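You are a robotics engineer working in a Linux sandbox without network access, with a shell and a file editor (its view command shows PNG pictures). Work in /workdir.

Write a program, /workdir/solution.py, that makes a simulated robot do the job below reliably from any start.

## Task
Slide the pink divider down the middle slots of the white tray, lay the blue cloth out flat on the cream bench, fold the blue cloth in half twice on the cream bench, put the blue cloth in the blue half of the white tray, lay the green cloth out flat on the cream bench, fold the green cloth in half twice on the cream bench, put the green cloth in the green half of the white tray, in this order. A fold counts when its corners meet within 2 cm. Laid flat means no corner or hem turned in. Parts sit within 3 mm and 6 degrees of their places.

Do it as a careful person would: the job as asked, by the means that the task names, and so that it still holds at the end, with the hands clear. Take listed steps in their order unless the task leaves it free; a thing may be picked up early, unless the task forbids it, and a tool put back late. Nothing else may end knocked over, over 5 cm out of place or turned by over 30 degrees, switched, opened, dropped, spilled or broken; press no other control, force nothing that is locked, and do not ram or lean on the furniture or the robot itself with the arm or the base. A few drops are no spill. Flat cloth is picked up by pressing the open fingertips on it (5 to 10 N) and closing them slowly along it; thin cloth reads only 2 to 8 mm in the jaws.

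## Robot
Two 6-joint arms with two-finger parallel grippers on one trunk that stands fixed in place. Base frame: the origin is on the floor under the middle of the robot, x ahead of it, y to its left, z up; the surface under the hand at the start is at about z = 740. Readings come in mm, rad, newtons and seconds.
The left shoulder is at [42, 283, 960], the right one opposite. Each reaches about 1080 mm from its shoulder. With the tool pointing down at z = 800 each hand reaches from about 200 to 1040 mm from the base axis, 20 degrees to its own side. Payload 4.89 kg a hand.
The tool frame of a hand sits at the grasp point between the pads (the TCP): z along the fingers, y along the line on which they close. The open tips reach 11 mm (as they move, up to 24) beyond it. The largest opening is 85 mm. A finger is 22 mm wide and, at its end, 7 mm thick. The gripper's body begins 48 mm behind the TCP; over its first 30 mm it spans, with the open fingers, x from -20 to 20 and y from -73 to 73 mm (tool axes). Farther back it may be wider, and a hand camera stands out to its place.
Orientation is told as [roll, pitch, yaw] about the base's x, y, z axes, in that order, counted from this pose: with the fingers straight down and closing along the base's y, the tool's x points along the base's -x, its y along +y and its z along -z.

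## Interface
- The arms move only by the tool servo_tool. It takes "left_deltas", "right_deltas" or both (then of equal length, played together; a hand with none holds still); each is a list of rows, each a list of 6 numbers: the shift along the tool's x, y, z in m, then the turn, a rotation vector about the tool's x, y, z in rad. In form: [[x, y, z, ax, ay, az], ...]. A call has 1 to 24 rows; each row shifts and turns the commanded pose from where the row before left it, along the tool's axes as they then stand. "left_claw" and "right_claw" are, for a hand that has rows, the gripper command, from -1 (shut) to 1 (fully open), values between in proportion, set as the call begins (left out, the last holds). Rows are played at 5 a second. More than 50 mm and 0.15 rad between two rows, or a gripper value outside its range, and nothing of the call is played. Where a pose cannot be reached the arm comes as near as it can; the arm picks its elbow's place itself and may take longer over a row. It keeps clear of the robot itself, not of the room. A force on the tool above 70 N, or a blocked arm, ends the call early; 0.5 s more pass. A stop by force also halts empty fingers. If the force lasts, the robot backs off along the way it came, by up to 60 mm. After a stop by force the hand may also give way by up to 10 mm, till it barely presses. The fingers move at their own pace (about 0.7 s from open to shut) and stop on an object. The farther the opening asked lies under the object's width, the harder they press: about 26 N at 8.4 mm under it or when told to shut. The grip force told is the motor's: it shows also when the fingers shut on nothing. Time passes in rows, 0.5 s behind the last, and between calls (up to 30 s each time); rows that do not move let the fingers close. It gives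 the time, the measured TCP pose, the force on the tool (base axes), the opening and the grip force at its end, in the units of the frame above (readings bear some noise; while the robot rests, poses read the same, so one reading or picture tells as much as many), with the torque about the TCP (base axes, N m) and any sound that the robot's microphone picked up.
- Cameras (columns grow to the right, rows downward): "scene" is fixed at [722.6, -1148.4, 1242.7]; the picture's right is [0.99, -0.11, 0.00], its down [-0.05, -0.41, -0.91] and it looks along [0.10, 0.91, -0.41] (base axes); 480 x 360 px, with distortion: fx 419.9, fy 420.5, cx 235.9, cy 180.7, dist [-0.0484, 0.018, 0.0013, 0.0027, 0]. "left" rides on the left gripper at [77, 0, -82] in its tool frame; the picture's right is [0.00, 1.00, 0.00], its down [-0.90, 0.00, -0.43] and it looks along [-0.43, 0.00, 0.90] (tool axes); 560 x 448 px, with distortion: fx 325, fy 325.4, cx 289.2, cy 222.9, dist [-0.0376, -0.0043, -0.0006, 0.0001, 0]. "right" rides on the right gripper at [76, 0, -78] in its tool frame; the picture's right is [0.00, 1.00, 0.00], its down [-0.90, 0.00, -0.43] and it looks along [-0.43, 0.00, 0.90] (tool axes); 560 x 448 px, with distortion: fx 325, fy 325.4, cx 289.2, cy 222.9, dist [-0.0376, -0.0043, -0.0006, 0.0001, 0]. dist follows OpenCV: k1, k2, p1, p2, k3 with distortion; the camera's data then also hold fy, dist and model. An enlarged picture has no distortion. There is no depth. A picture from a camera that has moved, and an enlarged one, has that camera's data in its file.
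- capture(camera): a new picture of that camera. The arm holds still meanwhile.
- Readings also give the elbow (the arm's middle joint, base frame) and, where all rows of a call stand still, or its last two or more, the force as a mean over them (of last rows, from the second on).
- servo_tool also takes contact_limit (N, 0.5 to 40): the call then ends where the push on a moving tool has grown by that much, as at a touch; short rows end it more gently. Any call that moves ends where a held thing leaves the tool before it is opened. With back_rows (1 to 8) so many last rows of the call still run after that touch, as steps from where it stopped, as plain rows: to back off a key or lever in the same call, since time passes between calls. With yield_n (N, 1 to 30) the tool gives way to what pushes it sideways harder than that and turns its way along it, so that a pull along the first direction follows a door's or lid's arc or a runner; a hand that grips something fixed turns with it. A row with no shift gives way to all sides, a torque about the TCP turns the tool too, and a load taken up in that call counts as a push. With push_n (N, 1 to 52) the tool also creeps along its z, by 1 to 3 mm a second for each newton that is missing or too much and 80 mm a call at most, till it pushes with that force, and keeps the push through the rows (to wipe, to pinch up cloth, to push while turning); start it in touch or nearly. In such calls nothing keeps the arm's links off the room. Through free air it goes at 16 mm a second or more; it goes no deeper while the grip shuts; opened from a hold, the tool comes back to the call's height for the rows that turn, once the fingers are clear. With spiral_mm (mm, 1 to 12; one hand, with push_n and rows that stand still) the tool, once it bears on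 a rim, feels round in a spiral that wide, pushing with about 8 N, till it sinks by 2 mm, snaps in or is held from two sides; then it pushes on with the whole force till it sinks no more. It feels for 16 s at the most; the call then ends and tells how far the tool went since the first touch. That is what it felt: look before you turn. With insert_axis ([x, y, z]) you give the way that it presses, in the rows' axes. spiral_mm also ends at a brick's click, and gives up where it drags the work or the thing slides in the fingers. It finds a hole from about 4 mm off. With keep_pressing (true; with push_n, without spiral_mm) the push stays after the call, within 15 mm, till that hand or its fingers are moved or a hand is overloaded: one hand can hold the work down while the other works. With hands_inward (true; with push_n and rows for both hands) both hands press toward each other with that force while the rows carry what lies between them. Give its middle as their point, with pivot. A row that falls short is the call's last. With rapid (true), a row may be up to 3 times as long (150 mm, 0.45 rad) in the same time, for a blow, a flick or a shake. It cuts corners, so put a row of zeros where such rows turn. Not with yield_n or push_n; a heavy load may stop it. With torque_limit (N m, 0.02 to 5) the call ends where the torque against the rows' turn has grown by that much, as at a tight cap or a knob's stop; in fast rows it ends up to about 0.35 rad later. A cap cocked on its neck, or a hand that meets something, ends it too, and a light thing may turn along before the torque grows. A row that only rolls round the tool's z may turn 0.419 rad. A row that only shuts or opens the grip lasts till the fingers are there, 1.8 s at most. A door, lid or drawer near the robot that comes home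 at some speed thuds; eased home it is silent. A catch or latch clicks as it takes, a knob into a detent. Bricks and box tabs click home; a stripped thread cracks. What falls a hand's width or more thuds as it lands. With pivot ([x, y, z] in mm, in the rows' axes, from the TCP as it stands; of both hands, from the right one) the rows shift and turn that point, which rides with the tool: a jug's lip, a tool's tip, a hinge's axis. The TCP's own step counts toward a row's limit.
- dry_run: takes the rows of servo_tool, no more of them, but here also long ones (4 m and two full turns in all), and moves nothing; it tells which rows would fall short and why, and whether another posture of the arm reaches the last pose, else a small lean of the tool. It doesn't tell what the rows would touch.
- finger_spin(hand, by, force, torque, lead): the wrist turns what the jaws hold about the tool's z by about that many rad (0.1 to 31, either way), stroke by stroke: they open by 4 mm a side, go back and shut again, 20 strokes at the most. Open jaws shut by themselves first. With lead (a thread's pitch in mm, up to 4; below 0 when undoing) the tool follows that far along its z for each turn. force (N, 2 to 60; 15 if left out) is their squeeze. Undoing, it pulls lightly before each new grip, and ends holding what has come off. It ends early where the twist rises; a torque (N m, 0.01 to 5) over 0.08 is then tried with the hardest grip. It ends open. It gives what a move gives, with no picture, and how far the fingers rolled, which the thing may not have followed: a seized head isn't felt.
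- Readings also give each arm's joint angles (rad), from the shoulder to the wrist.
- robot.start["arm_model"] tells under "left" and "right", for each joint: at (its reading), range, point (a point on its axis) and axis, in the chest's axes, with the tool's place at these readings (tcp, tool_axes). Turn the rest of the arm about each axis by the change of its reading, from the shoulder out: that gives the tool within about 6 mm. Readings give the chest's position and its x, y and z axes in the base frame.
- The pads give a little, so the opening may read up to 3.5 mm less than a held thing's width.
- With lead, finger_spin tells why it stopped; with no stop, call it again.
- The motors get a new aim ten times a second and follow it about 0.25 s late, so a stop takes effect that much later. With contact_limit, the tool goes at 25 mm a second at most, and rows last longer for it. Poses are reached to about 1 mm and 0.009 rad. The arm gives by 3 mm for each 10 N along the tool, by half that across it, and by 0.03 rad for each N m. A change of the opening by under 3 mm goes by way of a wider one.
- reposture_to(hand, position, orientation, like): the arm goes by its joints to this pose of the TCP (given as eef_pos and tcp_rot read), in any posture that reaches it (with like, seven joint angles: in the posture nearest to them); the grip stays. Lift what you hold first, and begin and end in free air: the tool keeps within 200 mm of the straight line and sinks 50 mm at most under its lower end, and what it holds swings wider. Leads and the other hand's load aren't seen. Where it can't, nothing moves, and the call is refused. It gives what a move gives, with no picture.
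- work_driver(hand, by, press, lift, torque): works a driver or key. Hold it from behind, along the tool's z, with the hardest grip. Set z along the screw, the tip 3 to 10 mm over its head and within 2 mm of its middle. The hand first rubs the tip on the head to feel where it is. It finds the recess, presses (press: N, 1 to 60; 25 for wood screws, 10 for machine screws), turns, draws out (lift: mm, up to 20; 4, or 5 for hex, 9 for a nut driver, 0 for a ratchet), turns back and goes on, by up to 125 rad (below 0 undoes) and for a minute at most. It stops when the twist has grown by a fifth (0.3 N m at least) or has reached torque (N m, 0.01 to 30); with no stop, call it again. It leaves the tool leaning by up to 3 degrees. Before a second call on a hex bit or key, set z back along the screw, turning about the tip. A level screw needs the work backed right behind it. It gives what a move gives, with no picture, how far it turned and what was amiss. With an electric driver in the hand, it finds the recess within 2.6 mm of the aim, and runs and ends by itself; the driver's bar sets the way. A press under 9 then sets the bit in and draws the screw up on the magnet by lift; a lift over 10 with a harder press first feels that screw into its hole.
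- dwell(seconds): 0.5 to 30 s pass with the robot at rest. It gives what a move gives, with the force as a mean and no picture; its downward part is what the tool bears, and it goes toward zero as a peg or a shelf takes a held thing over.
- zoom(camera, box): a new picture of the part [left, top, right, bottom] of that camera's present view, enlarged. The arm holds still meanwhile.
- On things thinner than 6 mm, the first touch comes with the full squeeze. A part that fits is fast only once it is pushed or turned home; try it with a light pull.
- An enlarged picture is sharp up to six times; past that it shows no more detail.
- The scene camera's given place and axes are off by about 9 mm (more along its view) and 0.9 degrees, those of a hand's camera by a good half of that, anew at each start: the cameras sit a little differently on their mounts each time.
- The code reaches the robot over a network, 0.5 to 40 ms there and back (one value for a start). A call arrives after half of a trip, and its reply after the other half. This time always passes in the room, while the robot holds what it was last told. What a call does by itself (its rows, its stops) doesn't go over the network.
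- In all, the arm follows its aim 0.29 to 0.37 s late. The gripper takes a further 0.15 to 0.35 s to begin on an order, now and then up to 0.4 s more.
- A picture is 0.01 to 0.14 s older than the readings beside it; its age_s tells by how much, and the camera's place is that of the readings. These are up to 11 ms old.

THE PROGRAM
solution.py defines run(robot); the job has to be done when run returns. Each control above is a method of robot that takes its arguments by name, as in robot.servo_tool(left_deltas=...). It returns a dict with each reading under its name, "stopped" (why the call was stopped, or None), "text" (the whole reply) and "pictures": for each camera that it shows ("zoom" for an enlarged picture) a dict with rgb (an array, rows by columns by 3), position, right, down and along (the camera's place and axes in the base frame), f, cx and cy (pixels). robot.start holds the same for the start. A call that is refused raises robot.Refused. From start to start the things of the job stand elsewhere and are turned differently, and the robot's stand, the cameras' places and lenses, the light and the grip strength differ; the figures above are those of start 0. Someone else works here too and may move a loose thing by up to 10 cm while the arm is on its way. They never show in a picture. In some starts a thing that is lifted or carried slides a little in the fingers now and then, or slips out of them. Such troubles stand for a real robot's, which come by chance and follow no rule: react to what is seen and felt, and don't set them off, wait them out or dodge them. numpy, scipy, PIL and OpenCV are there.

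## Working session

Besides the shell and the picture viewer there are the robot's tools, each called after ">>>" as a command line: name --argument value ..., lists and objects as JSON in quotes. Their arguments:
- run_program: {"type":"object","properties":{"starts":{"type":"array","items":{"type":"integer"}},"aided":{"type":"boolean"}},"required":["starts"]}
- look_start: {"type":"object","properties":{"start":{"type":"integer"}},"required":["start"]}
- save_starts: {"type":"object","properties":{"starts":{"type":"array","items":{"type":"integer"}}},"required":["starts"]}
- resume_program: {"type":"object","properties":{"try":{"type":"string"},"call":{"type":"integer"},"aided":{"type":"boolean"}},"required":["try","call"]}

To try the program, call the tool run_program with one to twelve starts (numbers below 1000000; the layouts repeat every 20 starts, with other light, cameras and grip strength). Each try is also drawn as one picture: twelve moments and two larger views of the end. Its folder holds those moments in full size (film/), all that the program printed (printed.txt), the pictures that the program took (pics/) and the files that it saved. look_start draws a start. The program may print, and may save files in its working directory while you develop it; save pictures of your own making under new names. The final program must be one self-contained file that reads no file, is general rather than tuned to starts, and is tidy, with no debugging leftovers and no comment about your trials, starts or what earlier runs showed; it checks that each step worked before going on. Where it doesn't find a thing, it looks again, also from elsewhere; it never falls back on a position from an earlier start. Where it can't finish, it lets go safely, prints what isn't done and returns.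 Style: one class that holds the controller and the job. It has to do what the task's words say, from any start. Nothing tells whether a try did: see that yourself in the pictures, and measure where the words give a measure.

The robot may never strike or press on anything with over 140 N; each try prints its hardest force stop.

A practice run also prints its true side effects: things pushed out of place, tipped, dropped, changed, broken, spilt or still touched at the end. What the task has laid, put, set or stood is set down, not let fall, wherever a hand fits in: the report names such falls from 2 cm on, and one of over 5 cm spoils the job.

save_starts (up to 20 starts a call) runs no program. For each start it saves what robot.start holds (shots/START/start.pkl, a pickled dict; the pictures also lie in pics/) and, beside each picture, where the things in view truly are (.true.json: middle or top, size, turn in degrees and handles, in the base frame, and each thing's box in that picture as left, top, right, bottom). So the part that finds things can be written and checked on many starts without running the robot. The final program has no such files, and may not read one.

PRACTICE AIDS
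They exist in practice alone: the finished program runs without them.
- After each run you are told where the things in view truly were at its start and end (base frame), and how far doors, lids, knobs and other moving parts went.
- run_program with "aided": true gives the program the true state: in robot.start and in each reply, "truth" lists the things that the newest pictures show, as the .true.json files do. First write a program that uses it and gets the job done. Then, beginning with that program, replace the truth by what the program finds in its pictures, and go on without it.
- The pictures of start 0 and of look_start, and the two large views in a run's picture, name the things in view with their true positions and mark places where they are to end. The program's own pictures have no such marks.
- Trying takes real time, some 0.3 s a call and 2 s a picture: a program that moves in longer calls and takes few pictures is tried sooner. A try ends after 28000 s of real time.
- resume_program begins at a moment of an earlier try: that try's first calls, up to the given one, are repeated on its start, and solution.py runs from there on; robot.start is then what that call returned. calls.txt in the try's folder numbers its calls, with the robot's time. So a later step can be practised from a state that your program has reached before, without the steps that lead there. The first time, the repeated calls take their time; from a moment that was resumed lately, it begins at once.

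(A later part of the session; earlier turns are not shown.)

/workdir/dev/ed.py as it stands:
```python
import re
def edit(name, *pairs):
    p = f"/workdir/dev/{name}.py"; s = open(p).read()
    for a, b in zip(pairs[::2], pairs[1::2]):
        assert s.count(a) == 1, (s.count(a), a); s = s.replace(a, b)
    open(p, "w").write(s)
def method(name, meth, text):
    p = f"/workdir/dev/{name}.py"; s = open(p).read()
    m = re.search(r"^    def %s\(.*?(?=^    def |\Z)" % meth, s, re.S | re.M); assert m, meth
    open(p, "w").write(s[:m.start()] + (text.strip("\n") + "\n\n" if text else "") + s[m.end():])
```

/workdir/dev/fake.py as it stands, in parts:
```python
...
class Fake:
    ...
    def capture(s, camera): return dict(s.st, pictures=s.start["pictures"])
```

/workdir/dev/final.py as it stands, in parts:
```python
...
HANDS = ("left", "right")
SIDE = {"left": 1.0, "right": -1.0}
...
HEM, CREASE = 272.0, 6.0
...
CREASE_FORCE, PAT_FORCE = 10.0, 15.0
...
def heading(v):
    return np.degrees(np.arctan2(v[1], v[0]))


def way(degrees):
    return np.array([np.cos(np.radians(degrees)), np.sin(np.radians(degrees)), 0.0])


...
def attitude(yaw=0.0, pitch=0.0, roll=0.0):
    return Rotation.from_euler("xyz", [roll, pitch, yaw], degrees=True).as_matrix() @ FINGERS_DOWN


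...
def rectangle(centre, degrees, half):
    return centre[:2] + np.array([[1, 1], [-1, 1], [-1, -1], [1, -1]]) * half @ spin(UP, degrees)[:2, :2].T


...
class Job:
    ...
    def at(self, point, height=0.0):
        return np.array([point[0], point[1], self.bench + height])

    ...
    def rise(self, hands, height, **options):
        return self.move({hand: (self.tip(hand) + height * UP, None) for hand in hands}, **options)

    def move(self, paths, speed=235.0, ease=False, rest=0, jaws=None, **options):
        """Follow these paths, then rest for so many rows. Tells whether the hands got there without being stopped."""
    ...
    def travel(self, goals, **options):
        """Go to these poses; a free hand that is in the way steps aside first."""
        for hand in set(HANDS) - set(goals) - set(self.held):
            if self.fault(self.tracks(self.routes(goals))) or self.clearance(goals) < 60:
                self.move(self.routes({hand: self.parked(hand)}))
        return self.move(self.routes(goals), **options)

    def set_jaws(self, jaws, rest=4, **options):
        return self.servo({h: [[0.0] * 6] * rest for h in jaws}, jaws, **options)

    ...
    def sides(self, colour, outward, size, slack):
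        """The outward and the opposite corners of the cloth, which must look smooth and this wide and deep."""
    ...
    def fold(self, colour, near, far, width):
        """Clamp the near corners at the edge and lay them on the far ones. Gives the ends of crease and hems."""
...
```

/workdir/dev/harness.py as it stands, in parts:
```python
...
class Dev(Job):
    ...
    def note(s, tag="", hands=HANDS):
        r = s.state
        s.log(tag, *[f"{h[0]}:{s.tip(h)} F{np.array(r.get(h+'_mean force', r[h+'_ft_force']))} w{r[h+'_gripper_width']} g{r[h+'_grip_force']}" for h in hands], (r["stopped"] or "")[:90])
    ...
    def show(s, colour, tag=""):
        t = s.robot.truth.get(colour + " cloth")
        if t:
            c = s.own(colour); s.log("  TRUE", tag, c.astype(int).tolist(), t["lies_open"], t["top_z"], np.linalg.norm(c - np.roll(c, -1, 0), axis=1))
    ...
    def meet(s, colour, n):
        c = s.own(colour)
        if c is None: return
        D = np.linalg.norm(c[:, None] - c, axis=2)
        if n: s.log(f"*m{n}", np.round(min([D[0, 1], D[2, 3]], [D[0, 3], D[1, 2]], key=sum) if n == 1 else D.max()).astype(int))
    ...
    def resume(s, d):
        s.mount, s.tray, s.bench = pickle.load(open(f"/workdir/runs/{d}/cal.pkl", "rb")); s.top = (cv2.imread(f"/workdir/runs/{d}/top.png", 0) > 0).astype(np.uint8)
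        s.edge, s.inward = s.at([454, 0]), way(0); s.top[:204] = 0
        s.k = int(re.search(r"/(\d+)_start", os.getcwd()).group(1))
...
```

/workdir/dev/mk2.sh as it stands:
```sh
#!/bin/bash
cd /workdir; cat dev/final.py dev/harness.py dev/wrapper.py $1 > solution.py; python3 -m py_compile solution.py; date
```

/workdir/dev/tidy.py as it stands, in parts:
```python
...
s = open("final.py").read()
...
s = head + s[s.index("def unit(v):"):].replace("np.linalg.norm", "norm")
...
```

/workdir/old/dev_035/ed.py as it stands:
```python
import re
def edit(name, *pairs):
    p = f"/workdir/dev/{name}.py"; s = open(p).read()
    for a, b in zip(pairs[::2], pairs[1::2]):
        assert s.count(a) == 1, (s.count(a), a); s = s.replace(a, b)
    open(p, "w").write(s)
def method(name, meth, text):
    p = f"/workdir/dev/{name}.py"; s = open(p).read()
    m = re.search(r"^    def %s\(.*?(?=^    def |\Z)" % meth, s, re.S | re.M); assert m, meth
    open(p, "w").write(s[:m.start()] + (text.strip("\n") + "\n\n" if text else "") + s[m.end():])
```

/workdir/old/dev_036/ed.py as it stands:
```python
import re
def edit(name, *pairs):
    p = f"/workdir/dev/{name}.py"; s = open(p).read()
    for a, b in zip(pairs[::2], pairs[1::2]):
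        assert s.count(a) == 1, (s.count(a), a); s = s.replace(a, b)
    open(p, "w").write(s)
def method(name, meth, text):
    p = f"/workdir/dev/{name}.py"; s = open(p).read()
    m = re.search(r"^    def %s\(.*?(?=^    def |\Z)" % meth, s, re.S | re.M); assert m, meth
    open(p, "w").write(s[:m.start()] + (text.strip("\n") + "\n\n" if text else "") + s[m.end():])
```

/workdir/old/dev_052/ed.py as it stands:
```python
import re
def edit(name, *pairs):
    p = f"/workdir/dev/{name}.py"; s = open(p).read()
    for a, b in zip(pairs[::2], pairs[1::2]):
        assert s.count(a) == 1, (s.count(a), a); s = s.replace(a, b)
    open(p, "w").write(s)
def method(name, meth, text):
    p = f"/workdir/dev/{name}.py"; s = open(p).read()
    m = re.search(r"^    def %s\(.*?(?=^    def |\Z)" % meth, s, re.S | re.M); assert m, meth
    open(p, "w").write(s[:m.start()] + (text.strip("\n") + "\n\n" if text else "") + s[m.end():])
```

```bash
cd /workdir; sed -n 910,1300p dev/final.py
```

```text
        near = None
        for _ in range(30):
            near, axes = self.find_divider(near)
            self.things.setdefault("stand", rectangle(near, heading(axes[:, 0]), DIVIDER_HALF[::2]))
            if self.in_slots(near, axes):
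                self.press_home()
                return
            if axes[2, 2] < 0.95:
                self.lift_lying_divider(near, axes)
                near = self.work_spot("divider", 110, 110)
            elif taken := self.take_divider(near, axes):
                self.bring_divider(*taken)
                near = self.tip(taken[0])
                self.find_tray(self.tray_hand())
        raise RuntimeError("the divider would not go into its slots")

    # Laying a cloth out flat

    def pressing(self, grips, gap, height=0.0):
        """The poses that hold the fingers, this far open, this high above the bench at these grips."""
        return {hand: (self.at(point, touching(axes, gap) + height), axes) for hand, (point, axes) in grips.items()}

    def press(self, grips, gap, force, **options):
        self.move(self.pressing(grips, gap, 14), jaws=dict.fromkeys(grips, gap), speed=120)
        self.move(self.pressing(grips, gap), contact_limit=force)
        self.set_jaws(dict.fromkeys(grips, gap), rest=2, push_n=force, **options)

    def carry(self, stages, **options):
        """Pass through these stages, checking before and after that the fingers hold the cloth."""
        if min(map(self.opening, stages[0])) < CLOTH_IN_JAWS:
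            raise RuntimeError("the cloth is not in the fingers")
        if not self.play(stages, **options) or min(map(self.opening, stages[0])) < CLOTH_IN_JAWS:
            raise RuntimeError("the cloth slipped from the fingers")

    def hoisted(self, hand, point, height, axes):
        """The pose this high above the point, or as much nearer to the arm's own side as it has to be."""
        points = np.linspace(self.at(point, height), self.at([580, 300 * SIDE[hand]], height), 40)
        return next((p for p in points if self.arm(hand, (p, axes))[0] > 20), points[-1]), axes

    def shake_out(self, colour, point):
        """Pinch the cloth here, let it hang, and draw it out along the bench. Gives the way to its trailing corner."""
        tool = attitude(wrap(self.tray[3], 180))
        hand = max(HANDS, key=lambda h: (self.reaches(h, (point, tool)), SIDE[h] * point[1]))
        self.alone(self.pressing({hand: (point, tool)}, PINCH_GAP, 70), jaws={hand: PINCH_GAP})
        self.press({hand: (point, tool)}, PINCH_GAP, PINCH_FORCE)
        self.set_jaws({hand: 4.5}, rest=3, push_n=PINCH_FORCE)
        self.set_jaws({hand: 0}, rest=3)
        self.held[hand] = colour
        onward, middle = way(90 * SIDE[hand]), self.work_spot(colour, 125, 270)
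        self.carry([{hand: self.hoisted(hand, point, height, tool)} for height in (100, 395)], ease=True)
        self.carry([{hand: self.hoisted(hand, middle - 200 * onward, 395, tool)}], ease=True, rest=2)
        self.carry([{hand: self.hoisted(hand, middle + run * onward, height, tool)}
                    for run, height in ((-150, 310), (90, 60), (140, 15))], speed=180)
        self.let_go([hand])
        self.things[colour] = rectangle(middle, 0, HEM / 2)
        return -onward

    def inside(self, ring, inset):
        """A chart of where fingertips can press on the cloth, this far within its outline."""
        chart = (depths(footprint(ring) & self.top) > inset) & (depths(footprint(self.tray_ring()) == 0) > 50)
        if not chart.any():
            raise RuntimeError("too little of the cloth lies free on the bench")
        return chart

    def unfold(self, colour):
        """Hang the cloth up by any end, and then by the corner that this brings out."""
        toward = way(self.dice.uniform(0, 360))
        for _ in range(2):
            points = self.cells(self.inside(self.find_cloth(colour)[1], 18))
            toward = self.shake_out(colour, points[np.argmax(points @ toward)])

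    def pin(self, ring, outward):
        """The point and gap at which the fingertips press on the cloth as far as can be from its outward side."""
        chart = self.inside(ring, 12)
        points, across = self.cells(chart), np.cross(UP, outward)
        choices = []
        for gap in (0, 30, 60):
            finger = (gap / 2 + 3) * across
            on_cloth = read(chart, points + finger + 0.5) & read(chart, points - finger + 0.5)
            merit = 0.6 * gap - points @ outward - 0.006 * ((points - points.mean(0)) @ across) ** 2 - 1e3 * ~on_cloth
            choices.append((merit.max(), gap, merit.argmax()))
        _, gap, best = max(choices)
        return points[best], gap

    def sliding(self, point, yaw, pivot, path):
        """The hand and its poses that press at this point and take the cloth's pivot through these places and turns."""
        marks = [np.r_[pivot, 0]] + [np.r_[place, turn] for place, turn in path]
        steps = np.vstack([np.linspace(a, b, 1 + int(abs(b[3] - a[3]) // 10), endpoint=False)
                           for a, b in zip(marks, marks[1:])] + marks[-1:])
        choices = []
        for hand, flip in product(HANDS, (0, 180)):
            poses = [(step[:3] + spin(UP, step[3]) @ (point - pivot), attitude(yaw + flip + step[3])) for step in steps]
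            margins, rolls = np.array([self.arm(hand, pose)[:2] for pose in poses]).T
            choices.append((min(margins.min() - 10, 165 - np.abs(np.unwrap(rolls, period=360)).max()), hand, poses))
        spare, hand, poses = max(choices, key=lambda choice: choice[0])
        if spare < 0:
            raise RuntimeError("the cloth cannot be slid there")
        return hand, poses

    def slide(self, colour, gap, hand, poses):
        """Press the fingertips on the cloth and take it through these poses, unless it has been moved meanwhile."""
        self.alone(self.pressing({hand: poses[0]}, gap, 105), jaws={hand: gap}, rest=1)
        if not self.unmoved(colour, hand):
            return False
        self.press({hand: poses[0]}, gap, SLIDE_FORCE)
        sunk = self.tip(hand)[2] - self.bench
        path = [(self.at(point, sunk), axes) for point, axes in poses[1:]]
        self.move({hand: path}, speed=SLIDE_SPEED, rest=5, push_n=SLIDE_FORCE)
        return True

    def draw_in(self, hand, start, end):
        """Draw the hanging cloth onto the bench step by step. If it catches on the edge, let it out again."""
        for _ in range(80):
            force, here = np.array(self.state[hand + "_ft_force"]), self.at(self.tip(hand))
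            left = norm(end - here)
            if left < 5:
                return
            caught = -force @ self.inward > 1.7 + 0.25 * force[2]
            step = start - here if caught else min(left, 24) * unit(end - here)
            self.move({hand: (self.tip(hand) + step, None)}, speed=65, push_n=SLIDE_FORCE)

    def detour(self, colour, start, end):
        """The point to pass between these two so that the cloth keeps farthest from the other things."""
        def crowding(via):
            shifts = np.vstack([np.linspace(start, via, 12), np.linspace(via, end, 12)]) - start
            return (np.maximum(60 - read(room, self.things[colour][::10] + shifts[:, None]), 0) ** 2).sum()

        room = depths(self.obstacles(colour) == 0)
        step = ((end - start) @ self.inward) * self.inward
        return min([(start + end) / 2, start + step, end - step], key=crowding)

    def drape(self, colour, ring, outward):
        """Pin one side of the cloth, slide the rest over the edge so that its folds drop open, and draw it back."""
        point, gap = self.pin(ring, outward)
        middle, spot = (ring.min(0) + ring.max(0)) / 2, self.work_spot(colour, 190, 190)
        turn = wrap(heading(-self.inward) - heading(outward))
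        pinned = spot + spin(UP, turn) @ (point - middle)
        depth = (pinned - self.edge) @ self.inward
        room = depths(self.obstacles(colour) == 0)
        bar = pinned + np.outer(np.linspace(-HEM, HEM, 15) / 2, np.cross(UP, self.inward))
        back = next((d for d in range(240, 310, 5) if read(room, bar + (d + 35 - depth) * self.inward).min() < 5), 310)
        path = [(self.detour(colour, middle, spot), 0), (spot, 0)]
        path += [(spot + (d - depth) * self.inward, turn) for d in (depth, DRAPE_MARGIN, back)]
        hand, poses = self.sliding(point, heading(outward), middle, path)
        if self.slide(colour, gap, hand, poses[:-1]):
            self.draw_in(hand, poses[-2][0], poses[-1][0])
            self.rise([hand], 70)
            self.things[colour] = ring - ring.mean(0) + pinned + (back - depth - 0.45 * HEM) * self.inward

    def flat_corners(self, ring):
        """The corners of the cloth if it lies open and flat."""
        corners, misfit = self.quad(ring)
        sides = norm(corners - np.roll(corners, 1, 0), axis=1)
        diagonals = norm(corners[:2] - corners[2:], axis=1)
        square = misfit < 11 and np.ptp(sides) < 15 and np.ptp(diagonals) < 15
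        return corners if square and area(ring) > 0.965 * HEM ** 2 else None

    def flatten(self, colour):
        """Hang one side of the cloth after another over the edge until it lies flat. Gives its corners."""
        sizes = []
        for _ in range(20):
            pic, ring = self.find_cloth(colour)
            flat = self.flat_corners(ring)
            if flat is not None:
                return flat
            sizes.append(area(ring) / HEM ** 2)
            hem = self.hem_direction(pic, ring)
            if len(sizes) == 1 or len(sizes) == 2 and hem @ self.inward > -0.8:
                self.drape(colour, ring, hem)
            elif len(sizes) > 9 or len(sizes) > 3 and sizes[-1] < min(0.62, sizes[-4] + 0.05):
                self.unfold(colour)
                sizes = []
            else:
                turn = cv2.minAreaRect(ring[:, :2].astype(np.float32))[2]
                self.drape(colour, ring, way(wrap(turn, 90, heading(self.inward) - 90)))
        raise RuntimeError(f"the {colour} cloth would not lie flat")

    # Folding a cloth and putting it away

    def sides(self, colour, outward, size, slack):
        """The outward and the opposite corners of the cloth, which must look smooth and this wide and deep."""
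        pic, ring = self.find_cloth(colour)
        corners, misfit = self.quad(ring, 0.42)
        near, far = facing(corners, outward)
        excess = norm([near[0] - near[1], far[0] - far[1], *(near - far)], axis=1) - np.repeat(size, 2)
        if misfit > slack or excess.max() > slack + 2 or excess.min() < -24:
            raise RuntimeError(f"the {colour} cloth does not lie neatly")
        if not smooth(self.plan_view(pic), depths(footprint(ring)) > 23):
            raise RuntimeError(f"a layer of the {colour} cloth is turned back")
        return near, far

    def overhang(self, colour, near, far, reach):
        """Slide the cloth until the side between its near corners stands this far out over the bench's edge."""
        line = np.cross(UP, self.inward)
        lengths = norm(near - far, axis=1)
        size = norm(far[0] - far[1]), lengths.mean()
        spot = self.work_spot(colour, 125, 165)
        place = spot + ((self.edge - spot) @ self.inward + size[1] / 2 - reach) * self.inward
        for attempt in range(5):
            middle = (near + far).mean(0) / 2
            outward = unit((near - far).sum(0) + np.cross(UP, (near + far)[0] - (near + far)[1]))
            turn = wrap(heading(-self.inward) - heading(outward))
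            miss = np.abs((self.edge - near) @ self.inward - reach).max()
            if miss < 5 + 2 * attempt and abs(turn) < 4 and abs((place - middle) @ line) < 25:
                return near, far
            path = [(spot, turn), (place, turn)] if abs(turn) > 45 else [(place, turn)]
            hand, poses = self.sliding(middle, heading(outward) + 90 * (size[1] > 1.5 * size[0]), middle, path)
            if self.slide(colour, 80, hand, poses):
                self.rise([hand], 70)
                self.things[colour], outward = self.things[colour] - middle + place, -self.inward
            near, far = self.sides(colour, outward, size, 22)
            near = far + [length * unit(a - b) for length, a, b in zip(lengths, near, far)]
        raise RuntimeError(f"the {colour} cloth would not lie at the bench's edge")

    def scooping(self, grips, out, height, gap):
        """The poses that hold the tips of the lower fingers this far out from the bench's edge and above it."""
        poses = {}
        for hand, (point, axes) in grips.items():
            from_finger = axes @ [0, np.sign(axes[2, 1]) * gap / 2, shortening(gap)]
            poses[hand] = self.at(point, height) - out * self.inward + from_finger, axes
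        return poses

    def clamp(self, colour, grips):
        """Bring the lower fingers under the overhanging hem, raise it, and shut the jaws on it."""
        self.alone(self.scooping(grips, 22, 30, OPEN), jaws=dict.fromkeys(grips, OPEN), rest=1)
        if not self.unmoved(colour, next(iter(grips))):
            raise RuntimeError(f"the {colour} cloth has been moved")
        self.play([self.scooping(grips, 22, -42, OPEN)])
        for out, height, gap in ((2, -42, OPEN), *np.linspace((2, 0, OPEN), (-1, 7, 25), 5), (-7, 12, 0)):
            self.play([self.scooping(grips, out, height, gap)], speed=70, jaws=dict.fromkeys(grips, gap), rest=1)
        self.held.update(dict.fromkeys(grips, colour))
        if max(map(self.opening, grips)) > 8:
            raise RuntimeError(f"the {colour} cloth is bunched in the fingers")

    def fold(self, colour, near, far, width):
        """Clamp the near corners at the edge and lay them on the far ones. Gives the ends of crease and hems."""
        def tool(hand, lean):
            return leaned(leaned(attitude(heading(-SIDE[hand] * line)), SIDE[hand] * line, SPLAY), self.inward, lean)

        def stage(part, height, lean):
            points = starts + part * (ends - starts)
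            return {hand: (self.at(point, height), tool(hand, lean)) for hand, point in zip(HANDS, points)}

        line = np.cross(UP, self.inward)
        near, far = self.overhang(colour, near, far, FOLD_OVERHANG)
        rims = np.array([crossing((b, a - b), (self.edge, line)) for a, b in zip(near, far)])
        together = np.outer([1, -1], unit(far[1] - far[0]))
        inset = min(FOLD_INSET, *(norm(left - right) / 2 - 48 for left, right in (rims, far)))
        starts = rims + inset * together
        gripped = [(HEM - CREASE - norm(a - b)) * unit(a - b) for a, b in zip(rims, far)]
        ends = far + (inset - width / 90) * together + gripped
        self.clamp(colour, stage(0, 0, -SCOOP_TILT))
        self.carry([stage(0.2, 62, -25), stage(0.42, 108, -5), stage(0.55, 110, 5)], speed=100)
        self.carry([stage(0.8, 56, 30), stage(0.96, 20, FOLD_LEAN), stage(1, 14, FOLD_LEAN)], speed=100)
        self.let_go(HANDS, 20, 32)
        return self.sides(colour, -self.inward, (width + 2, HEM / 2 - 4), 10)

    def press_creases(self, colour, crease, hems):
        """Hold the four corners down and press along both creases, so that the folds keep. Gives what fold gives."""
        line, middle = np.cross(UP, self.inward), (crease + hems).mean(0) / 2
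        rim = np.vstack([hems, (hems[1] + crease[1]) / 2, np.linspace(crease[1], crease[0], 3)])
        corners, *points = middle + 0.86 * (rim - middle)
        hold = {"left": (corners - 10 * line, leaned(attitude(heading(-line)), line, 30))}
        self.alone(self.pressing(hold, 0, 75), jaws=dict.fromkeys(HANDS, 0))
        self.press(hold, 0, SLIDE_FORCE, keep_pressing=True)
        self.held["left"] = colour
        for point in points:
            grips = {"right": (point, attitude(heading(self.inward)))}
            if self.clearance(self.pressing(grips, 0)) > 12:
                self.travel(self.pressing(grips, 0, 75))
                self.press(grips, 0, CREASE_FORCE)
        self.travel({"right": self.parked("right")})
        self.rise(["left"], 60)
        del self.held["left"]
        return self.sides(colour, -self.inward, (HEM / 2 + 2, HEM / 2 - 2), 10)

    def stow(self, colour, near, far):
        """Take the folded cloth by its open end, close to its four corners, and lay it in its half of the tray."""
        def lifted(run, height, tilt):
            tool = leaned(attitude(heading(line)), self.inward, -tilt)
            return {hand: (self.at(point + run * self.inward, height), tool)}

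        def stage(short, height, lean):
            return {hand: (end - short * onward + height * UP, leaned(attitude(heading(onward) - 90), onward, lean))}

        hand, line = self.tray_hand(), np.cross(UP, self.inward)
        near, far = self.overhang(colour, near, far, STOW_OVERHANG)
        self.find_tray(hand)
        left, right = (crossing((b, a - b), (self.edge, line)) for a, b in zip(near, far))
        point, onward = right + STOW_INSET * line, way(wrap(self.tray[3] + 90, 180, 90))
        aside = ((point - (left + right) / 2) @ line) * np.cross(onward, UP)
        end = self.compartment(colour) + aside + (HEM / 4 - 2 - STOW_OVERHANG) * onward
        self.clamp(colour, lifted(0, 0, SCOOP_TILT))
        self.carry([lifted(10, 70, CARRY_LEAN), lifted(70, 170, CARRY_LEAN)], speed=100)
        self.carry([stage(95, 175, CARRY_LEAN)], speed=130, ease=True, rest=2)
        if self.coloured(hand, colour, rectangle(self.compartment(colour), self.tray[3], 80)) < 0.82:
            raise RuntimeError("the tray has been moved")
        descent = [(95, 130, CARRY_LEAN), (85, 108, CARRY_LEAN), (46, 55, CARRY_LEAN),
                   (11, 22, STOW_LEAN), (0, 15, STOW_LEAN)]
        self.carry([stage(*step) for step in descent], speed=80)
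        self.let_go([hand], 20, 32)
        del self.things[colour]
        self.pat_down(colour, hand, onward)

    def pat_down(self, colour, hand, onward):
        """Press the middle of the stowed cloth flat, and then its four corners, left on the end that faces onward."""
        tool = attitude(heading(onward) - 90)
        for run in (0, HEM / 4 - 13):
            grips = {hand: (self.compartment(colour) + run * (onward + np.cross(UP, onward)), tool)}
            self.travel(self.pressing(grips, 0, 75), jaws={hand: 0})
            self.press(grips, 0, PAT_FORCE)
            self.rise([hand], 70, speed=100)

    def inspect(self, colour):
        """Look at the cloth's half of the tray. Gives a chart of the cloth and whether it lies smoothly within."""
        self.find_tray(self.tray_hand())
        view = self.plan_view(self.watch(self.tray_hand(), self.compartment(colour), 330), TRAY_FLOOR)
        mask, middle = colour_mask(view, colour), self.square(colour, 45) > 0
        covered = mask[middle].mean() > 0.985
        spilt = mask > self.square(colour, 103)
        return mask if covered else spilt, covered and smooth(view, middle) and not self.blobs(spilt, least=150)

    def retrieve(self, colour):
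        """Take the cloth back to the bench if any of it lies in or on the tray."""
        mask = self.inspect(colour)[0]
        if (mask & footprint(self.tray_ring())).sum() > 500:
            depth = depths(mask & self.top) * (depths(self.tray_walls() == 0) > 42)
            if not depth.any():
                raise RuntimeError(f"the {colour} cloth is caught on the tray's wall")
            self.shake_out(colour, self.cells(depth == depth.max())[0])

    # The whole job

    def put_down(self):
        """Lower onto the bench whatever the hands still hold, and let go."""
        for hand in sorted(self.held, key=self.opening):
            if len(self.held) == 1 and self.opening(hand) > CLOTH_IN_JAWS and self.tip(hand)[2] > self.bench + 40:
                upright = attitude(heading(-self.axes(hand)[:, 0]))
                self.alone({hand: (self.work_spot(self.held[hand]) + 75 * UP, upright)}, speed=120)
                self.rise([hand], -65, contact_limit=4)
            self.let_go([hand])

    def put_away(self, colour):
        """Flatten, fold and stow the cloth, starting over with it whenever a check fails."""
        for attempt in range(5):
            try:
                if attempt:
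                    self.retrieve(colour)
                near, far = facing(self.flatten(colour), -self.inward)
                self.done.add(FLATTEN.format(colour))
                crease, hems = self.fold(colour, near, far, HEM)
                crease, hems = self.fold(colour, *np.stack([hems, crease], 1), HEM / 2)
                crease, hems = self.press_creases(colour, crease, hems)
                self.done.add(FOLD.format(colour))
                self.stow(colour, hems[::-1], crease[::-1])
                if not self.inspect(colour)[1]:
                    raise RuntimeError(f"the {colour} cloth does not lie neatly in the tray")
                self.done.add(STOW.format(colour))
                return
            except RuntimeError as trouble:
                print(f"Starting over: {trouble}.")
                self.done -= {FLATTEN.format(colour), FOLD.format(colour)}
                self.put_down()
        raise RuntimeError(f"the {colour} cloth could not be put away")

    def run(self):
        try:
            self.calibrate()
            self.survey()
            self.insert_divider()
            self.done.add(DIVIDE)
            for colour in COLOURS:
                self.put_away(colour)
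        except (RuntimeError, self.robot.Refused) as trouble:
            print(f"Stopped: {trouble}. Not done: {'; '.join(step for step in STEPS if step not in self.done)}.")
        with suppress(RuntimeError, self.robot.Refused):
            self.put_down()
            self.alone({})


def run(robot):
    Job(robot).run()
```

```bash
cd /workdir; cat dev/harness.py dev/wrapper.py; cat dev/brief.py; ls
```

```text
import time, os, re, pickle
np.set_printoptions(precision=1, suppress=True, linewidth=220)
class Spy:
    def __init__(s, robot):
        s.r = robot; s.start = robot.start; s.Refused = robot.Refused; s.n = 0; s.t0 = time.time(); s.truth = {}; s.eat(robot.start)
        s.f = open("log.txt", "w"); s.rec = open("rec.pkl", "wb")
    def eat(s, r):
        for t in r.get("truth") or []: s.truth[t["name"]] = t
        if "time_s" in r: s.t = r["time_s"]
    def __getattr__(s, name):
        def call(**kw):
            r = getattr(s.r, name)(**kw); s.n += 1; s.eat(r)
            pickle.dump((s.n, name, kw, {k: v for k, v in r.items() if k != "pictures"}, {c: dict(p, rgb=None) for c, p in r.get("pictures", {}).items()}), s.rec); s.rec.flush()
            return r
        return call
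class Dev(Job):
    def __init__(s, robot):
        super().__init__(Spy(robot))
        m = re.search(r"start(\d+)", os.getcwd()); s.no = int(m.group(1)) if m else 0
        s.sc = robot.start.get("pictures", {}).get("scene")
    def log(s, *a):
        print(f"[{s.robot.n} {s.robot.t:.0f}s w{time.time()-s.robot.t0:.0f}]", *a, file=s.robot.f, flush=True)
    def note(s, tag="", hands=HANDS):
        r = s.state
        s.log(tag, *[f"{h[0]}:{s.tip(h)} F{np.array(r.get(h+'_mean force', r[h+'_ft_force']))} w{r[h+'_gripper_width']} g{r[h+'_grip_force']}" for h in hands], (r["stopped"] or "")[:90])
    def own(s, colour):
        t = s.robot.truth.get(colour + " cloth")
        return None if t is None else np.array(t["own_corners"])
    def show(s, colour, tag=""):
        t = s.robot.truth.get(colour + " cloth")
        if t:
            c = s.own(colour); s.log("  TRUE", tag, c.astype(int).tolist(), t["lies_open"], t["top_z"], np.linalg.norm(c - np.roll(c, -1, 0), axis=1))
    def true_corner(s, colour, p):
        c = s.own(colour)
        if c is None: return ""
        d = np.linalg.norm(c[:, :2] - p[:2], axis=1); return f"c{d.argmin()}:{d.min():.0f}"
    def meet(s, colour, n):
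        c = s.own(colour)
        if c is None: return
        D = np.linalg.norm(c[:, None] - c, axis=2)
        if n: s.log(f"*m{n}", np.round(min([D[0, 1], D[2, 3]], [D[0, 3], D[1, 2]], key=sum) if n == 1 else D.max()).astype(int))
    def caught(s, colour):
        c = s.own(colour)
        if c is None: return
        s.log("*in", *[np.round((min(c, key=lambda p: np.linalg.norm(p - s.tip(h))) - s.tip(h)) * [1, SIDE[h], 1]).astype(int) for h in HANDS])
    zooms = False
    def keep(s):
        pickle.dump((s.mount, s.tray, s.bench), open("cal.pkl", "wb")); cv2.imwrite("top.png", s.top * 255); s.log("edge", s.edge, s.inward)
    def trouble(s, e):
        import traceback
        s.log("TROUBLE", str(e), " < ".join(f"{f.name}:{f.lineno}" for f in traceback.extract_tb(e.__traceback__)[::-1]))
    def variant(s, colour):
        s.col = colour; s.log("*" + colour)
    def pre(s):
        c = s.own(s.col)
        if c is not None: s.log("*z%d" % (c[:, 2].max() - 740)); s.show(s.col, "pre")
    def diag(s, tag, colour=None):
        c = s.own(colour or s.col)
        if c is not None: s.log("*" + tag, np.round(np.linalg.norm(c[:2] - c[2:], axis=1)).astype(int))
    col = "blue"
    def resume(s, d):
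        s.mount, s.tray, s.bench = pickle.load(open(f"/workdir/runs/{d}/cal.pkl", "rb")); s.top = (cv2.imread(f"/workdir/runs/{d}/top.png", 0) > 0).astype(np.uint8)
        s.edge, s.inward = s.at([454, 0]), way(0); s.top[:204] = 0
        s.k = int(re.search(r"/(\d+)_start", os.getcwd()).group(1))
    def quick(s):
        f = f"/workdir/cals/{s.no}.pkl"
        s.calibrate(); pickle.dump((s.mount, s.tray, s.bench), open("cal.pkl", "wb"))
        t = s.robot.truth["pink divider"]; s.things["stand"] = rectangle(np.array(t["centre"]), t["yaw"], np.array([89, 25]))
        s.survey(); cv2.imwrite("top.png", s.top * 255)
    def scene(s, p, size=400):
        if s.sc is None: s.sc = s.robot.capture(camera="scene")["pictures"]["scene"]
        c = s.sc
        d = np.array(p) - c["position"]; z = d @ c["along"]
        u, v = c["cx"] + c["f"] * (d @ c["right"]) / z, c["cy"] + c["f"] * (d @ c["down"]) / z
        r = c["f"] * size / 2 / z
        try: s.robot.zoom(camera="scene", box=[int(x) for x in (max(0, u - r * 1.25), max(0, v - r), min(480, u + r * 1.25), min(360, v + r))])
        except s.robot.Refused as e: s.log("zoom refused", e)
def run(robot):
    import traceback
    s = Dev(robot)
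    try: main(s)
    except Exception as e: s.log("CRASH", " < ".join(f"{f.name}:{f.lineno}" for f in traceback.extract_tb(e.__traceback__)[::-1]), repr(e))


def _wrap():
    def flatten(s, colour):
        s.col = colour; s.log("*" + colour); r = Job.flatten(s, colour); t = s.robot.truth.get(colour + " cloth"); s.log("*open", t and t["lies_open"]); return r
    def flat_corners(s, ring):
        s.show(s.col, "look"); c, misfit = s.quad(ring)
        s.log("quad", np.linalg.norm(c - np.roll(c, 1, 0), axis=1), np.linalg.norm(c[:2] - c[2:], axis=1), round(misfit, 1), round(np.sqrt(area(ring))))
        return Job.flat_corners(s, ring)
    def drape(s, *a):
        s.log("drape"); return Job.drape(s, *a)
    def shake_out(s, *a):
        s.log("*shake"); return Job.shake_out(s, *a)
    def survey(s):
        Job.survey(s); s.keep()
    def sides(s, colour, outward, size, slack):
        try: return Job.sides(s, colour, outward, size, slack)
        finally:
            c, misfit = s.quad(s.things[colour], 0.42); near, far = facing(c, outward); s.show(colour, "look")
            s.log("quad", np.linalg.norm([near[0] - near[1], far[0] - far[1], *(near - far)], axis=1), np.linalg.norm(c[:2] - c[2:], axis=1), round(misfit, 1), 0)
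            if slack < 15: s.meet(colour, 1 if size[0] > 200 else 2)
    def clamp(s, colour, grips):
        Job.clamp(s, colour, grips); s.note("pinched", grips)
    def let_go(s, hands, width=40, back=0):
        if back == 32: s.show(s.col)
        Job.let_go(s, hands, width, back)
    def inspect(s, colour):
        r = Job.inspect(s, colour); s.show(colour, "look"); s.meet(colour, 2); s.log("*seen", 1.0 * r[1], 0, r[1]); return r
    def pat_down(s, colour, hand, onward):
        s.watch(hand, s.compartment(colour), 330); s.show(colour, "laid"); s.meet(colour, 2)
        Job.pat_down(s, colour, hand, onward)
    def put_down(s):
        import sys
        if sys.exc_info()[1]: s.trouble(sys.exc_info()[1])
        Job.put_down(s)
    def take_divider(s, *a):
        s.log("*take"); return Job.take_divider(s, *a)
    for k, v in list(locals().items()): setattr(Dev, k, v)
_wrap()
def main(s):
    s.run()
import sys, glob, re
for d in sorted(glob.glob(f"/workdir/runs/{sys.argv[1]}_*"), key=lambda d: int(d.split("start")[1])):
    out = []
    for l in open(d + "/log.txt"):
        m = re.match(r"\[(\d+) (\d+)s w(\d+)\] (.*)", l.rstrip())
        if not m: continue
        n, t, w, l = m.groups()
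        if l.startswith("pinched"): out.append("w" + "/".join(re.findall(r" w([0-9.]+)", l)))
        elif l.startswith("drape"): out.append("d")
        elif l.startswith(("TROUBLE", "CRASH")): out.append(f"#{n}!" + l[:130])
        elif l.startswith("*"): out.append(("\n  " if l.startswith(("*blue", "*green")) else "") + re.sub(r"\s+", " ", l[1:]).replace("[ ", "["))
    print(d.split("_")[-1], f"{t}s w{w}:", " ".join(out).replace("d d", "dd").replace("d d", "dd"))
__pycache__
dev
old
pics
runs
shots
solution.py
start0
view
```

```bash
cd /workdir/dev; cp final.py ../old/final_075.py; python3 - <<'E'
from ed import *
edit("final", '''    def press_creases(self''', '''    def brush_corners(self, colour, hems):
        """Stroke out over the corners that the first fold has laid down and press them. Gives what fold gives."""
        def poses(inset, height):
            return {hand: (self.at(corner - inset * way(ahead + 45 * SIDE[hand]), height),
                           attitude(ahead - 45 * SIDE[hand])) for hand, corner in zip(HANDS, hems)}

        ahead, shut = heading(self.inward), dict.fromkeys(HANDS, 0)
        self.travel(poses(60, 75), jaws=shut)
        self.move(poses(60, 6), speed=100)
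        self.move(poses(11, 6), speed=50)
        self.move(poses(11, 0), contact_limit=PAT_FORCE)
        self.set_jaws(shut, rest=2, push_n=PAT_FORCE)
        self.rise(HANDS, 70, speed=100)
        return self.sides(colour, -self.inward, (HEM + 2, HEM / 2 - 4), 10)

    def press_creases(self''',
'''                crease, hems = self.fold(colour, *np.stack''', '''                crease, hems = self.brush_corners(colour, hems)
                crease, hems = self.fold(colour, *np.stack''')
E
cat > g9.py <<'E'
def main(s):
    d = {251: "066", 1015: "075", 245: "064", 224: "059", 232: "059"}[s.no] + f"_start{s.no}"; s.resume(d)
    col = "blue"; s.things["green"] = rectangle(np.array([812, 244]), 0, np.array([85, 125])); s.things[col] = rectangle(np.array([645, 0]), 0, 68)
    crease, hems = s.sides(col, -s.inward, (274, 132), 22); s.meet(col, 1)
    def poses(inset, height):
        return {hand: (s.at(corner - inset * way(ahead + 45 * SIDE[hand]), height), attitude(ahead - 45 * SIDE[hand])) for hand, corner in zip(HANDS, hems)}
    def see(t):
        s.robot.capture(camera="left"); s.show(col, t); s.meet(col, 1); s.note()
    ahead, shut = heading(s.inward), dict.fromkeys(HANDS, 0)
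    s.travel(poses(60, 75), jaws=shut); s.move(poses(60, 6), speed=100)
    v = s.k % 2
    for inset in ((32, 22, 11) if v else (22,)):
        s.move(poses(inset, 6), speed=50); see("brushed")
        s.move(poses(inset, 0), contact_limit=15); s.set_jaws(shut, rest=8, push_n=15); see("pressed")
        s.move(poses(inset, 6), speed=50)
    s.rise(HANDS, 70, speed=100)
    crease, hems = s.sides(col, -s.inward, (274, 132), 10)
E
cd ..; dev/mk2.sh dev/g9.py; cat runs/077_start251/log.txt | cut -c1-250
```

```text
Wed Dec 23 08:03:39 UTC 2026
[2 229s w3]   TRUE look [[710, 139, 741], [698, -123, 755], [716, -140, 741], [707, 132, 741]] 0.51 755.0 [262.6  28.4 272.1   7.6]
[2 229s w3] quad [271.3 273.7 130.3 131.7] [303.6 301.1] 4.5 0
[2 229s w3] *m1 [ 8 28]
[5 234s w10]   TRUE down [[710, 139, 741], [698, -123, 755], [716, -140, 741], [707, 132, 741]] 0.51 755.0 [262.6  28.4 272.1   7.6]
[5 234s w10] *m1 [ 8 28]
[7 235s w17]   TRUE brushed [[710, 139, 741], [716, -134, 747], [716, -140, 741], [707, 132, 741]] 0.51 750.0 [273.1   8.5 272.1   7.6]
[7 235s w17] *m1 [8 8]
[10 237s w28]   TRUE pressed [[710, 139, 741], [716, -134, 741], [715, -140, 740], [707, 132, 740]] 0.51 750.0 [273.1   6.2 272.1   7.7]
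[10 237s w28] *m1 [8 6]
[10 237s w28]  l:[699.9 129.7 741.5] F[-1.9  1.  11.6] w0.0 g27.1 r:[ 707.8 -128.   741.4] F[-1.8 -0.6 11.3] w0.0 g27.5 
[13 242s w38]   TRUE look [[710, 139, 741], [707, -130, 757], [715, -140, 741], [706, 132, 741]] 0.51 757.0 [269.5  20.5 272.1   8.1]
[13 242s w38] quad [271.5 274.2 129.9 132.2] [303.5 301.8] 4.9 0
[13 242s w38] *m1 [ 8 20]
[22 257s w76]   TRUE look [[432, 72, 736], [700, 58, 758], [711, 66, 741], [439, 69, 737]] 0.52 758.0 [269.3  21.8 272.    7.7]
[22 257s w76] quad [131.4 131.2 274.3 268.9] [300.7 302.5] 5.4 0
[32 273s w116] pinched l:[460.5  50.8 753.5] F[-0.4  0.   1.5] w2.1 g33.5 r:[461.2 -45.8 753. ] F[-0.3  0.   0. ] w2.0 g34.2 
[34 278s w150]   TRUE  [[711, 67, 772], [710, 61, 753], [717, 66, 741], [707, 64, 767]] 0.25 772.0 [19.9 14.8 27.9  7.1]
[40 286s w168]   TRUE look [[733, 65, 747], [723, 65, 744], [722, 65, 741], [722, 64, 746]] 0.27 761.0 [10.4  3.2  5.1 11.1]
[40 286s w168] quad [139.8 136.2 137.6 133.7] [193.4 193.6] 2.8 0
[40 286s w168] *m2 13
```

>>> resume_program --try "066_start251" --call 149 --aided true

```text
start 251: the program ran to its end; ended at 255 s after 25 calls; force stops 0; side effects: none; picture: runs/079_start251/film.png
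truly, at the start (base frame, mm): pink divider middle [896.0, -152.0, 769.0], turned -107.0 degrees; blue cloth middle [591.0, 192.0, 758.0], its own corners [[541.0, 290.0, 742.0], [538.0, 196.0, 741.0], [584.0, 94.0, 741.0], [669.0, 233.0, 742.0]], 31% lying open; cream bench top [768.0, -76.0, 740.0], turned -90.0 degrees; blue half of the white tray top [582.0, -386.0, 743.0], turned -90.0 degrees; green cloth middle [808.0, 245.0, 755.0], its own corners [[793.0, 214.0, 745.0], [809.0, 119.0, 741.0], [855.0, 172.0, 741.0], [855.0, 357.0, 741.0]], 37% lying open; green half of the white tray top [774.0, -386.0, 743.0], turned -90.0 degrees; white cloth tray middle [678.0, -386.0, 758.0], turned -90.0 degrees; wooden stand middle [896.0, -152.0, 749.0], turned -107.0 degrees
truly, at the end (base frame, mm): pink divider middle [679.0, -385.0, 769.0], turned -90.0 degrees; blue cloth middle [656.0, -6.0, 741.0], its own corners [[717.0, 136.0, 741.0], [709.0, -131.0, 758.0], [723.0, -146.0, 741.0], [713.0, 129.0, 741.0]], 51% lying open; cream bench top [768.0, -76.0, 740.0], turned -90.0 degrees; blue half of the white tray top [582.0, -385.0, 743.0], turned -90.0 degrees; green cloth middle [808.0, 245.0, 755.0], its own corners [[793.0, 214.0, 745.0], [809.0, 119.0, 741.0], [855.0, 172.0, 741.0], [855.0, 357.0, 741.0]], 37% lying open; green half of the white tray top [774.0, -385.0, 743.0], turned -90.0 degrees; orange club t-shirt middle [671.0, 648.0, 785.0], its own corners (two of the hem, then the upper outer ends) [[630.0, 577.0, 742.0], [656.0, 616.0, 741.0], [789.0, 590.0, 745.0], [702.0, 583.0, 744.0]], the middle of its top edge [697.0, 646.0, 841.0], 14% lying open
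```

```bash
cd /workdir; cat runs/079_start251/log.txt | cut -c1-200
```

```text
[2 229s w3]   TRUE look [[710, 139, 741], [698, -123, 755], [716, -140, 741], [707, 132, 741]] 0.51 755.0 [262.6  28.4 272.1   7.6]
[2 229s w3] quad [271.2 273.7 130.2 131.8] [303.6 301. ] 4.8 0
[2 229s w3] *m1 [ 8 28]
[6 237s w18]   TRUE brushed [[710, 139, 741], [699, -123, 755], [716, -140, 741], [707, 132, 741]] 0.51 755.0 [262.6  27.8 272.1   7.6]
[6 237s w18] *m1 [ 8 28]
[6 237s w18]  l:[683.8 114.4 747.5] F[ 0.9 -0.9 -0.1] w0.1 g27.6 r:[ 692.6 -112.2  746.8] F[ 0.2 -0.4  0. ] w0.0 g27.2 
[9 240s w36]   TRUE pressed [[710, 139, 741], [700, -125, 755], [716, -140, 741], [707, 132, 741]] 0.51 755.0 [264.6  26.  272.1   7.6]
[9 240s w36] *m1 [ 8 26]
[9 240s w36]  l:[683.6 115.3 741.6] F[-2.4  1.  13.9] w0.1 g27.0 r:[ 693.2 -113.7  741.5] F[-2.2 -0.5 13.1] w0.0 g27.6 
[12 242s w47]   TRUE brushed [[712, 137, 741], [709, -130, 759], [720, -146, 741], [709, 129, 741]] 0.51 759.0 [267.6  26.5 275.2   8.5]
[12 242s w47] *m1 [ 9 26]
[12 242s w47]  l:[689.9 121.2 744.4] F[ 0.4 -0.2 -0.1] w0.1 g27.0 r:[ 698.9 -121.1  743. ] F[-0.1  0.8  0.8] w0.0 g28.0 
[15 245s w68]   TRUE pressed [[713, 137, 741], [711, -129, 757], [721, -145, 741], [709, 129, 740]] 0.51 757.0 [266.5  24.7 274.3   9. ]
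[15 245s w68] *m1 [ 9 25]
[15 245s w68]  l:[689.6 121.1 741.5] F[-1.2 -0.1 13.1] w0.1 g27.3 r:[ 701.  -120.7  741.6] F[-2.5 -1.  13.4] w0.0 g27.1 
[18 247s w81]   TRUE brushed [[717, 137, 741], [719, -136, 755], [722, -146, 741], [714, 129, 741]] 0.52 755.0 [273.4  17.5 275.1   8.5]
[18 247s w81] *m1 [ 9 17]
[18 247s w81]  l:[698.2 129.9 743.8] F[-0.7 -0.2  0. ] w0.1 g27.4 r:[ 706.8 -128.8  743.9] F[-0.5 -0.4  0.1] w0.0 g27.6 
[21 250s w99]   TRUE pressed [[718, 136, 741], [721, -134, 752], [724, -145, 740], [715, 128, 740]] 0.52 752.0 [270.2  16.6 273.1   8.6]
[21 250s w99] *m1 [ 9 17]
[21 250s w99]  l:[698.7 128.8 741.5] F[-1.6  1.5 13.4] w0.1 g26.9 r:[ 709.  -127.6  741.5] F[-2.1 -1.1 13.2] w0.0 g26.7 
[25 255s w117]   TRUE look [[717, 136, 741], [709, -131, 758], [723, -146, 741], [713, 129, 741]] 0.51 758.0 [267.7  26.6 275.2   8.1]
[25 255s w117] quad [269.9 277.1 130.5 134.4] [304.4 303.2] 4.5 0
[25 255s w117] *m1 [ 8 27]
```

```bash
cd /workdir; cp dev/final.py solution.py; python3 -m py_compile solution.py; awk 'length > 120 {print FILENAME": "FNR}' solution.py; python3 -m pyflakes solution.py 2>&1 | head; grep -n "open(\|pickle\|truth\|print(" solution.py
```

```text
python3.13: No module named pyflakes
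130:def footprint(*rings):
537:        return footprint(rectangle(self.compartment(colour), self.tray[3], half))
540:        return footprint(self.tray_ring()) > self.square("blue", 88) + self.square("green", 88)
562:        return footprint(self.tray_ring(), *(ring for other, ring in self.things.items() if other != name))
669:        points = self.cells(depths(footprint(ring) & self.top) > 12)[::31]
969:        chart = (depths(footprint(ring) & self.top) > inset) & (depths(footprint(self.tray_ring()) == 0) > 50)
1097:        if not smooth(self.plan_view(pic), depths(footprint(ring)) > 23):
1250:        if (mask & footprint(self.tray_ring())).sum() > 500:
1286:                print(f"Starting over: {trouble}.")
1300:            print(f"Stopped: {trouble}. Not done: {'; '.join(step for step in STEPS if step not in self.done)}.")
```

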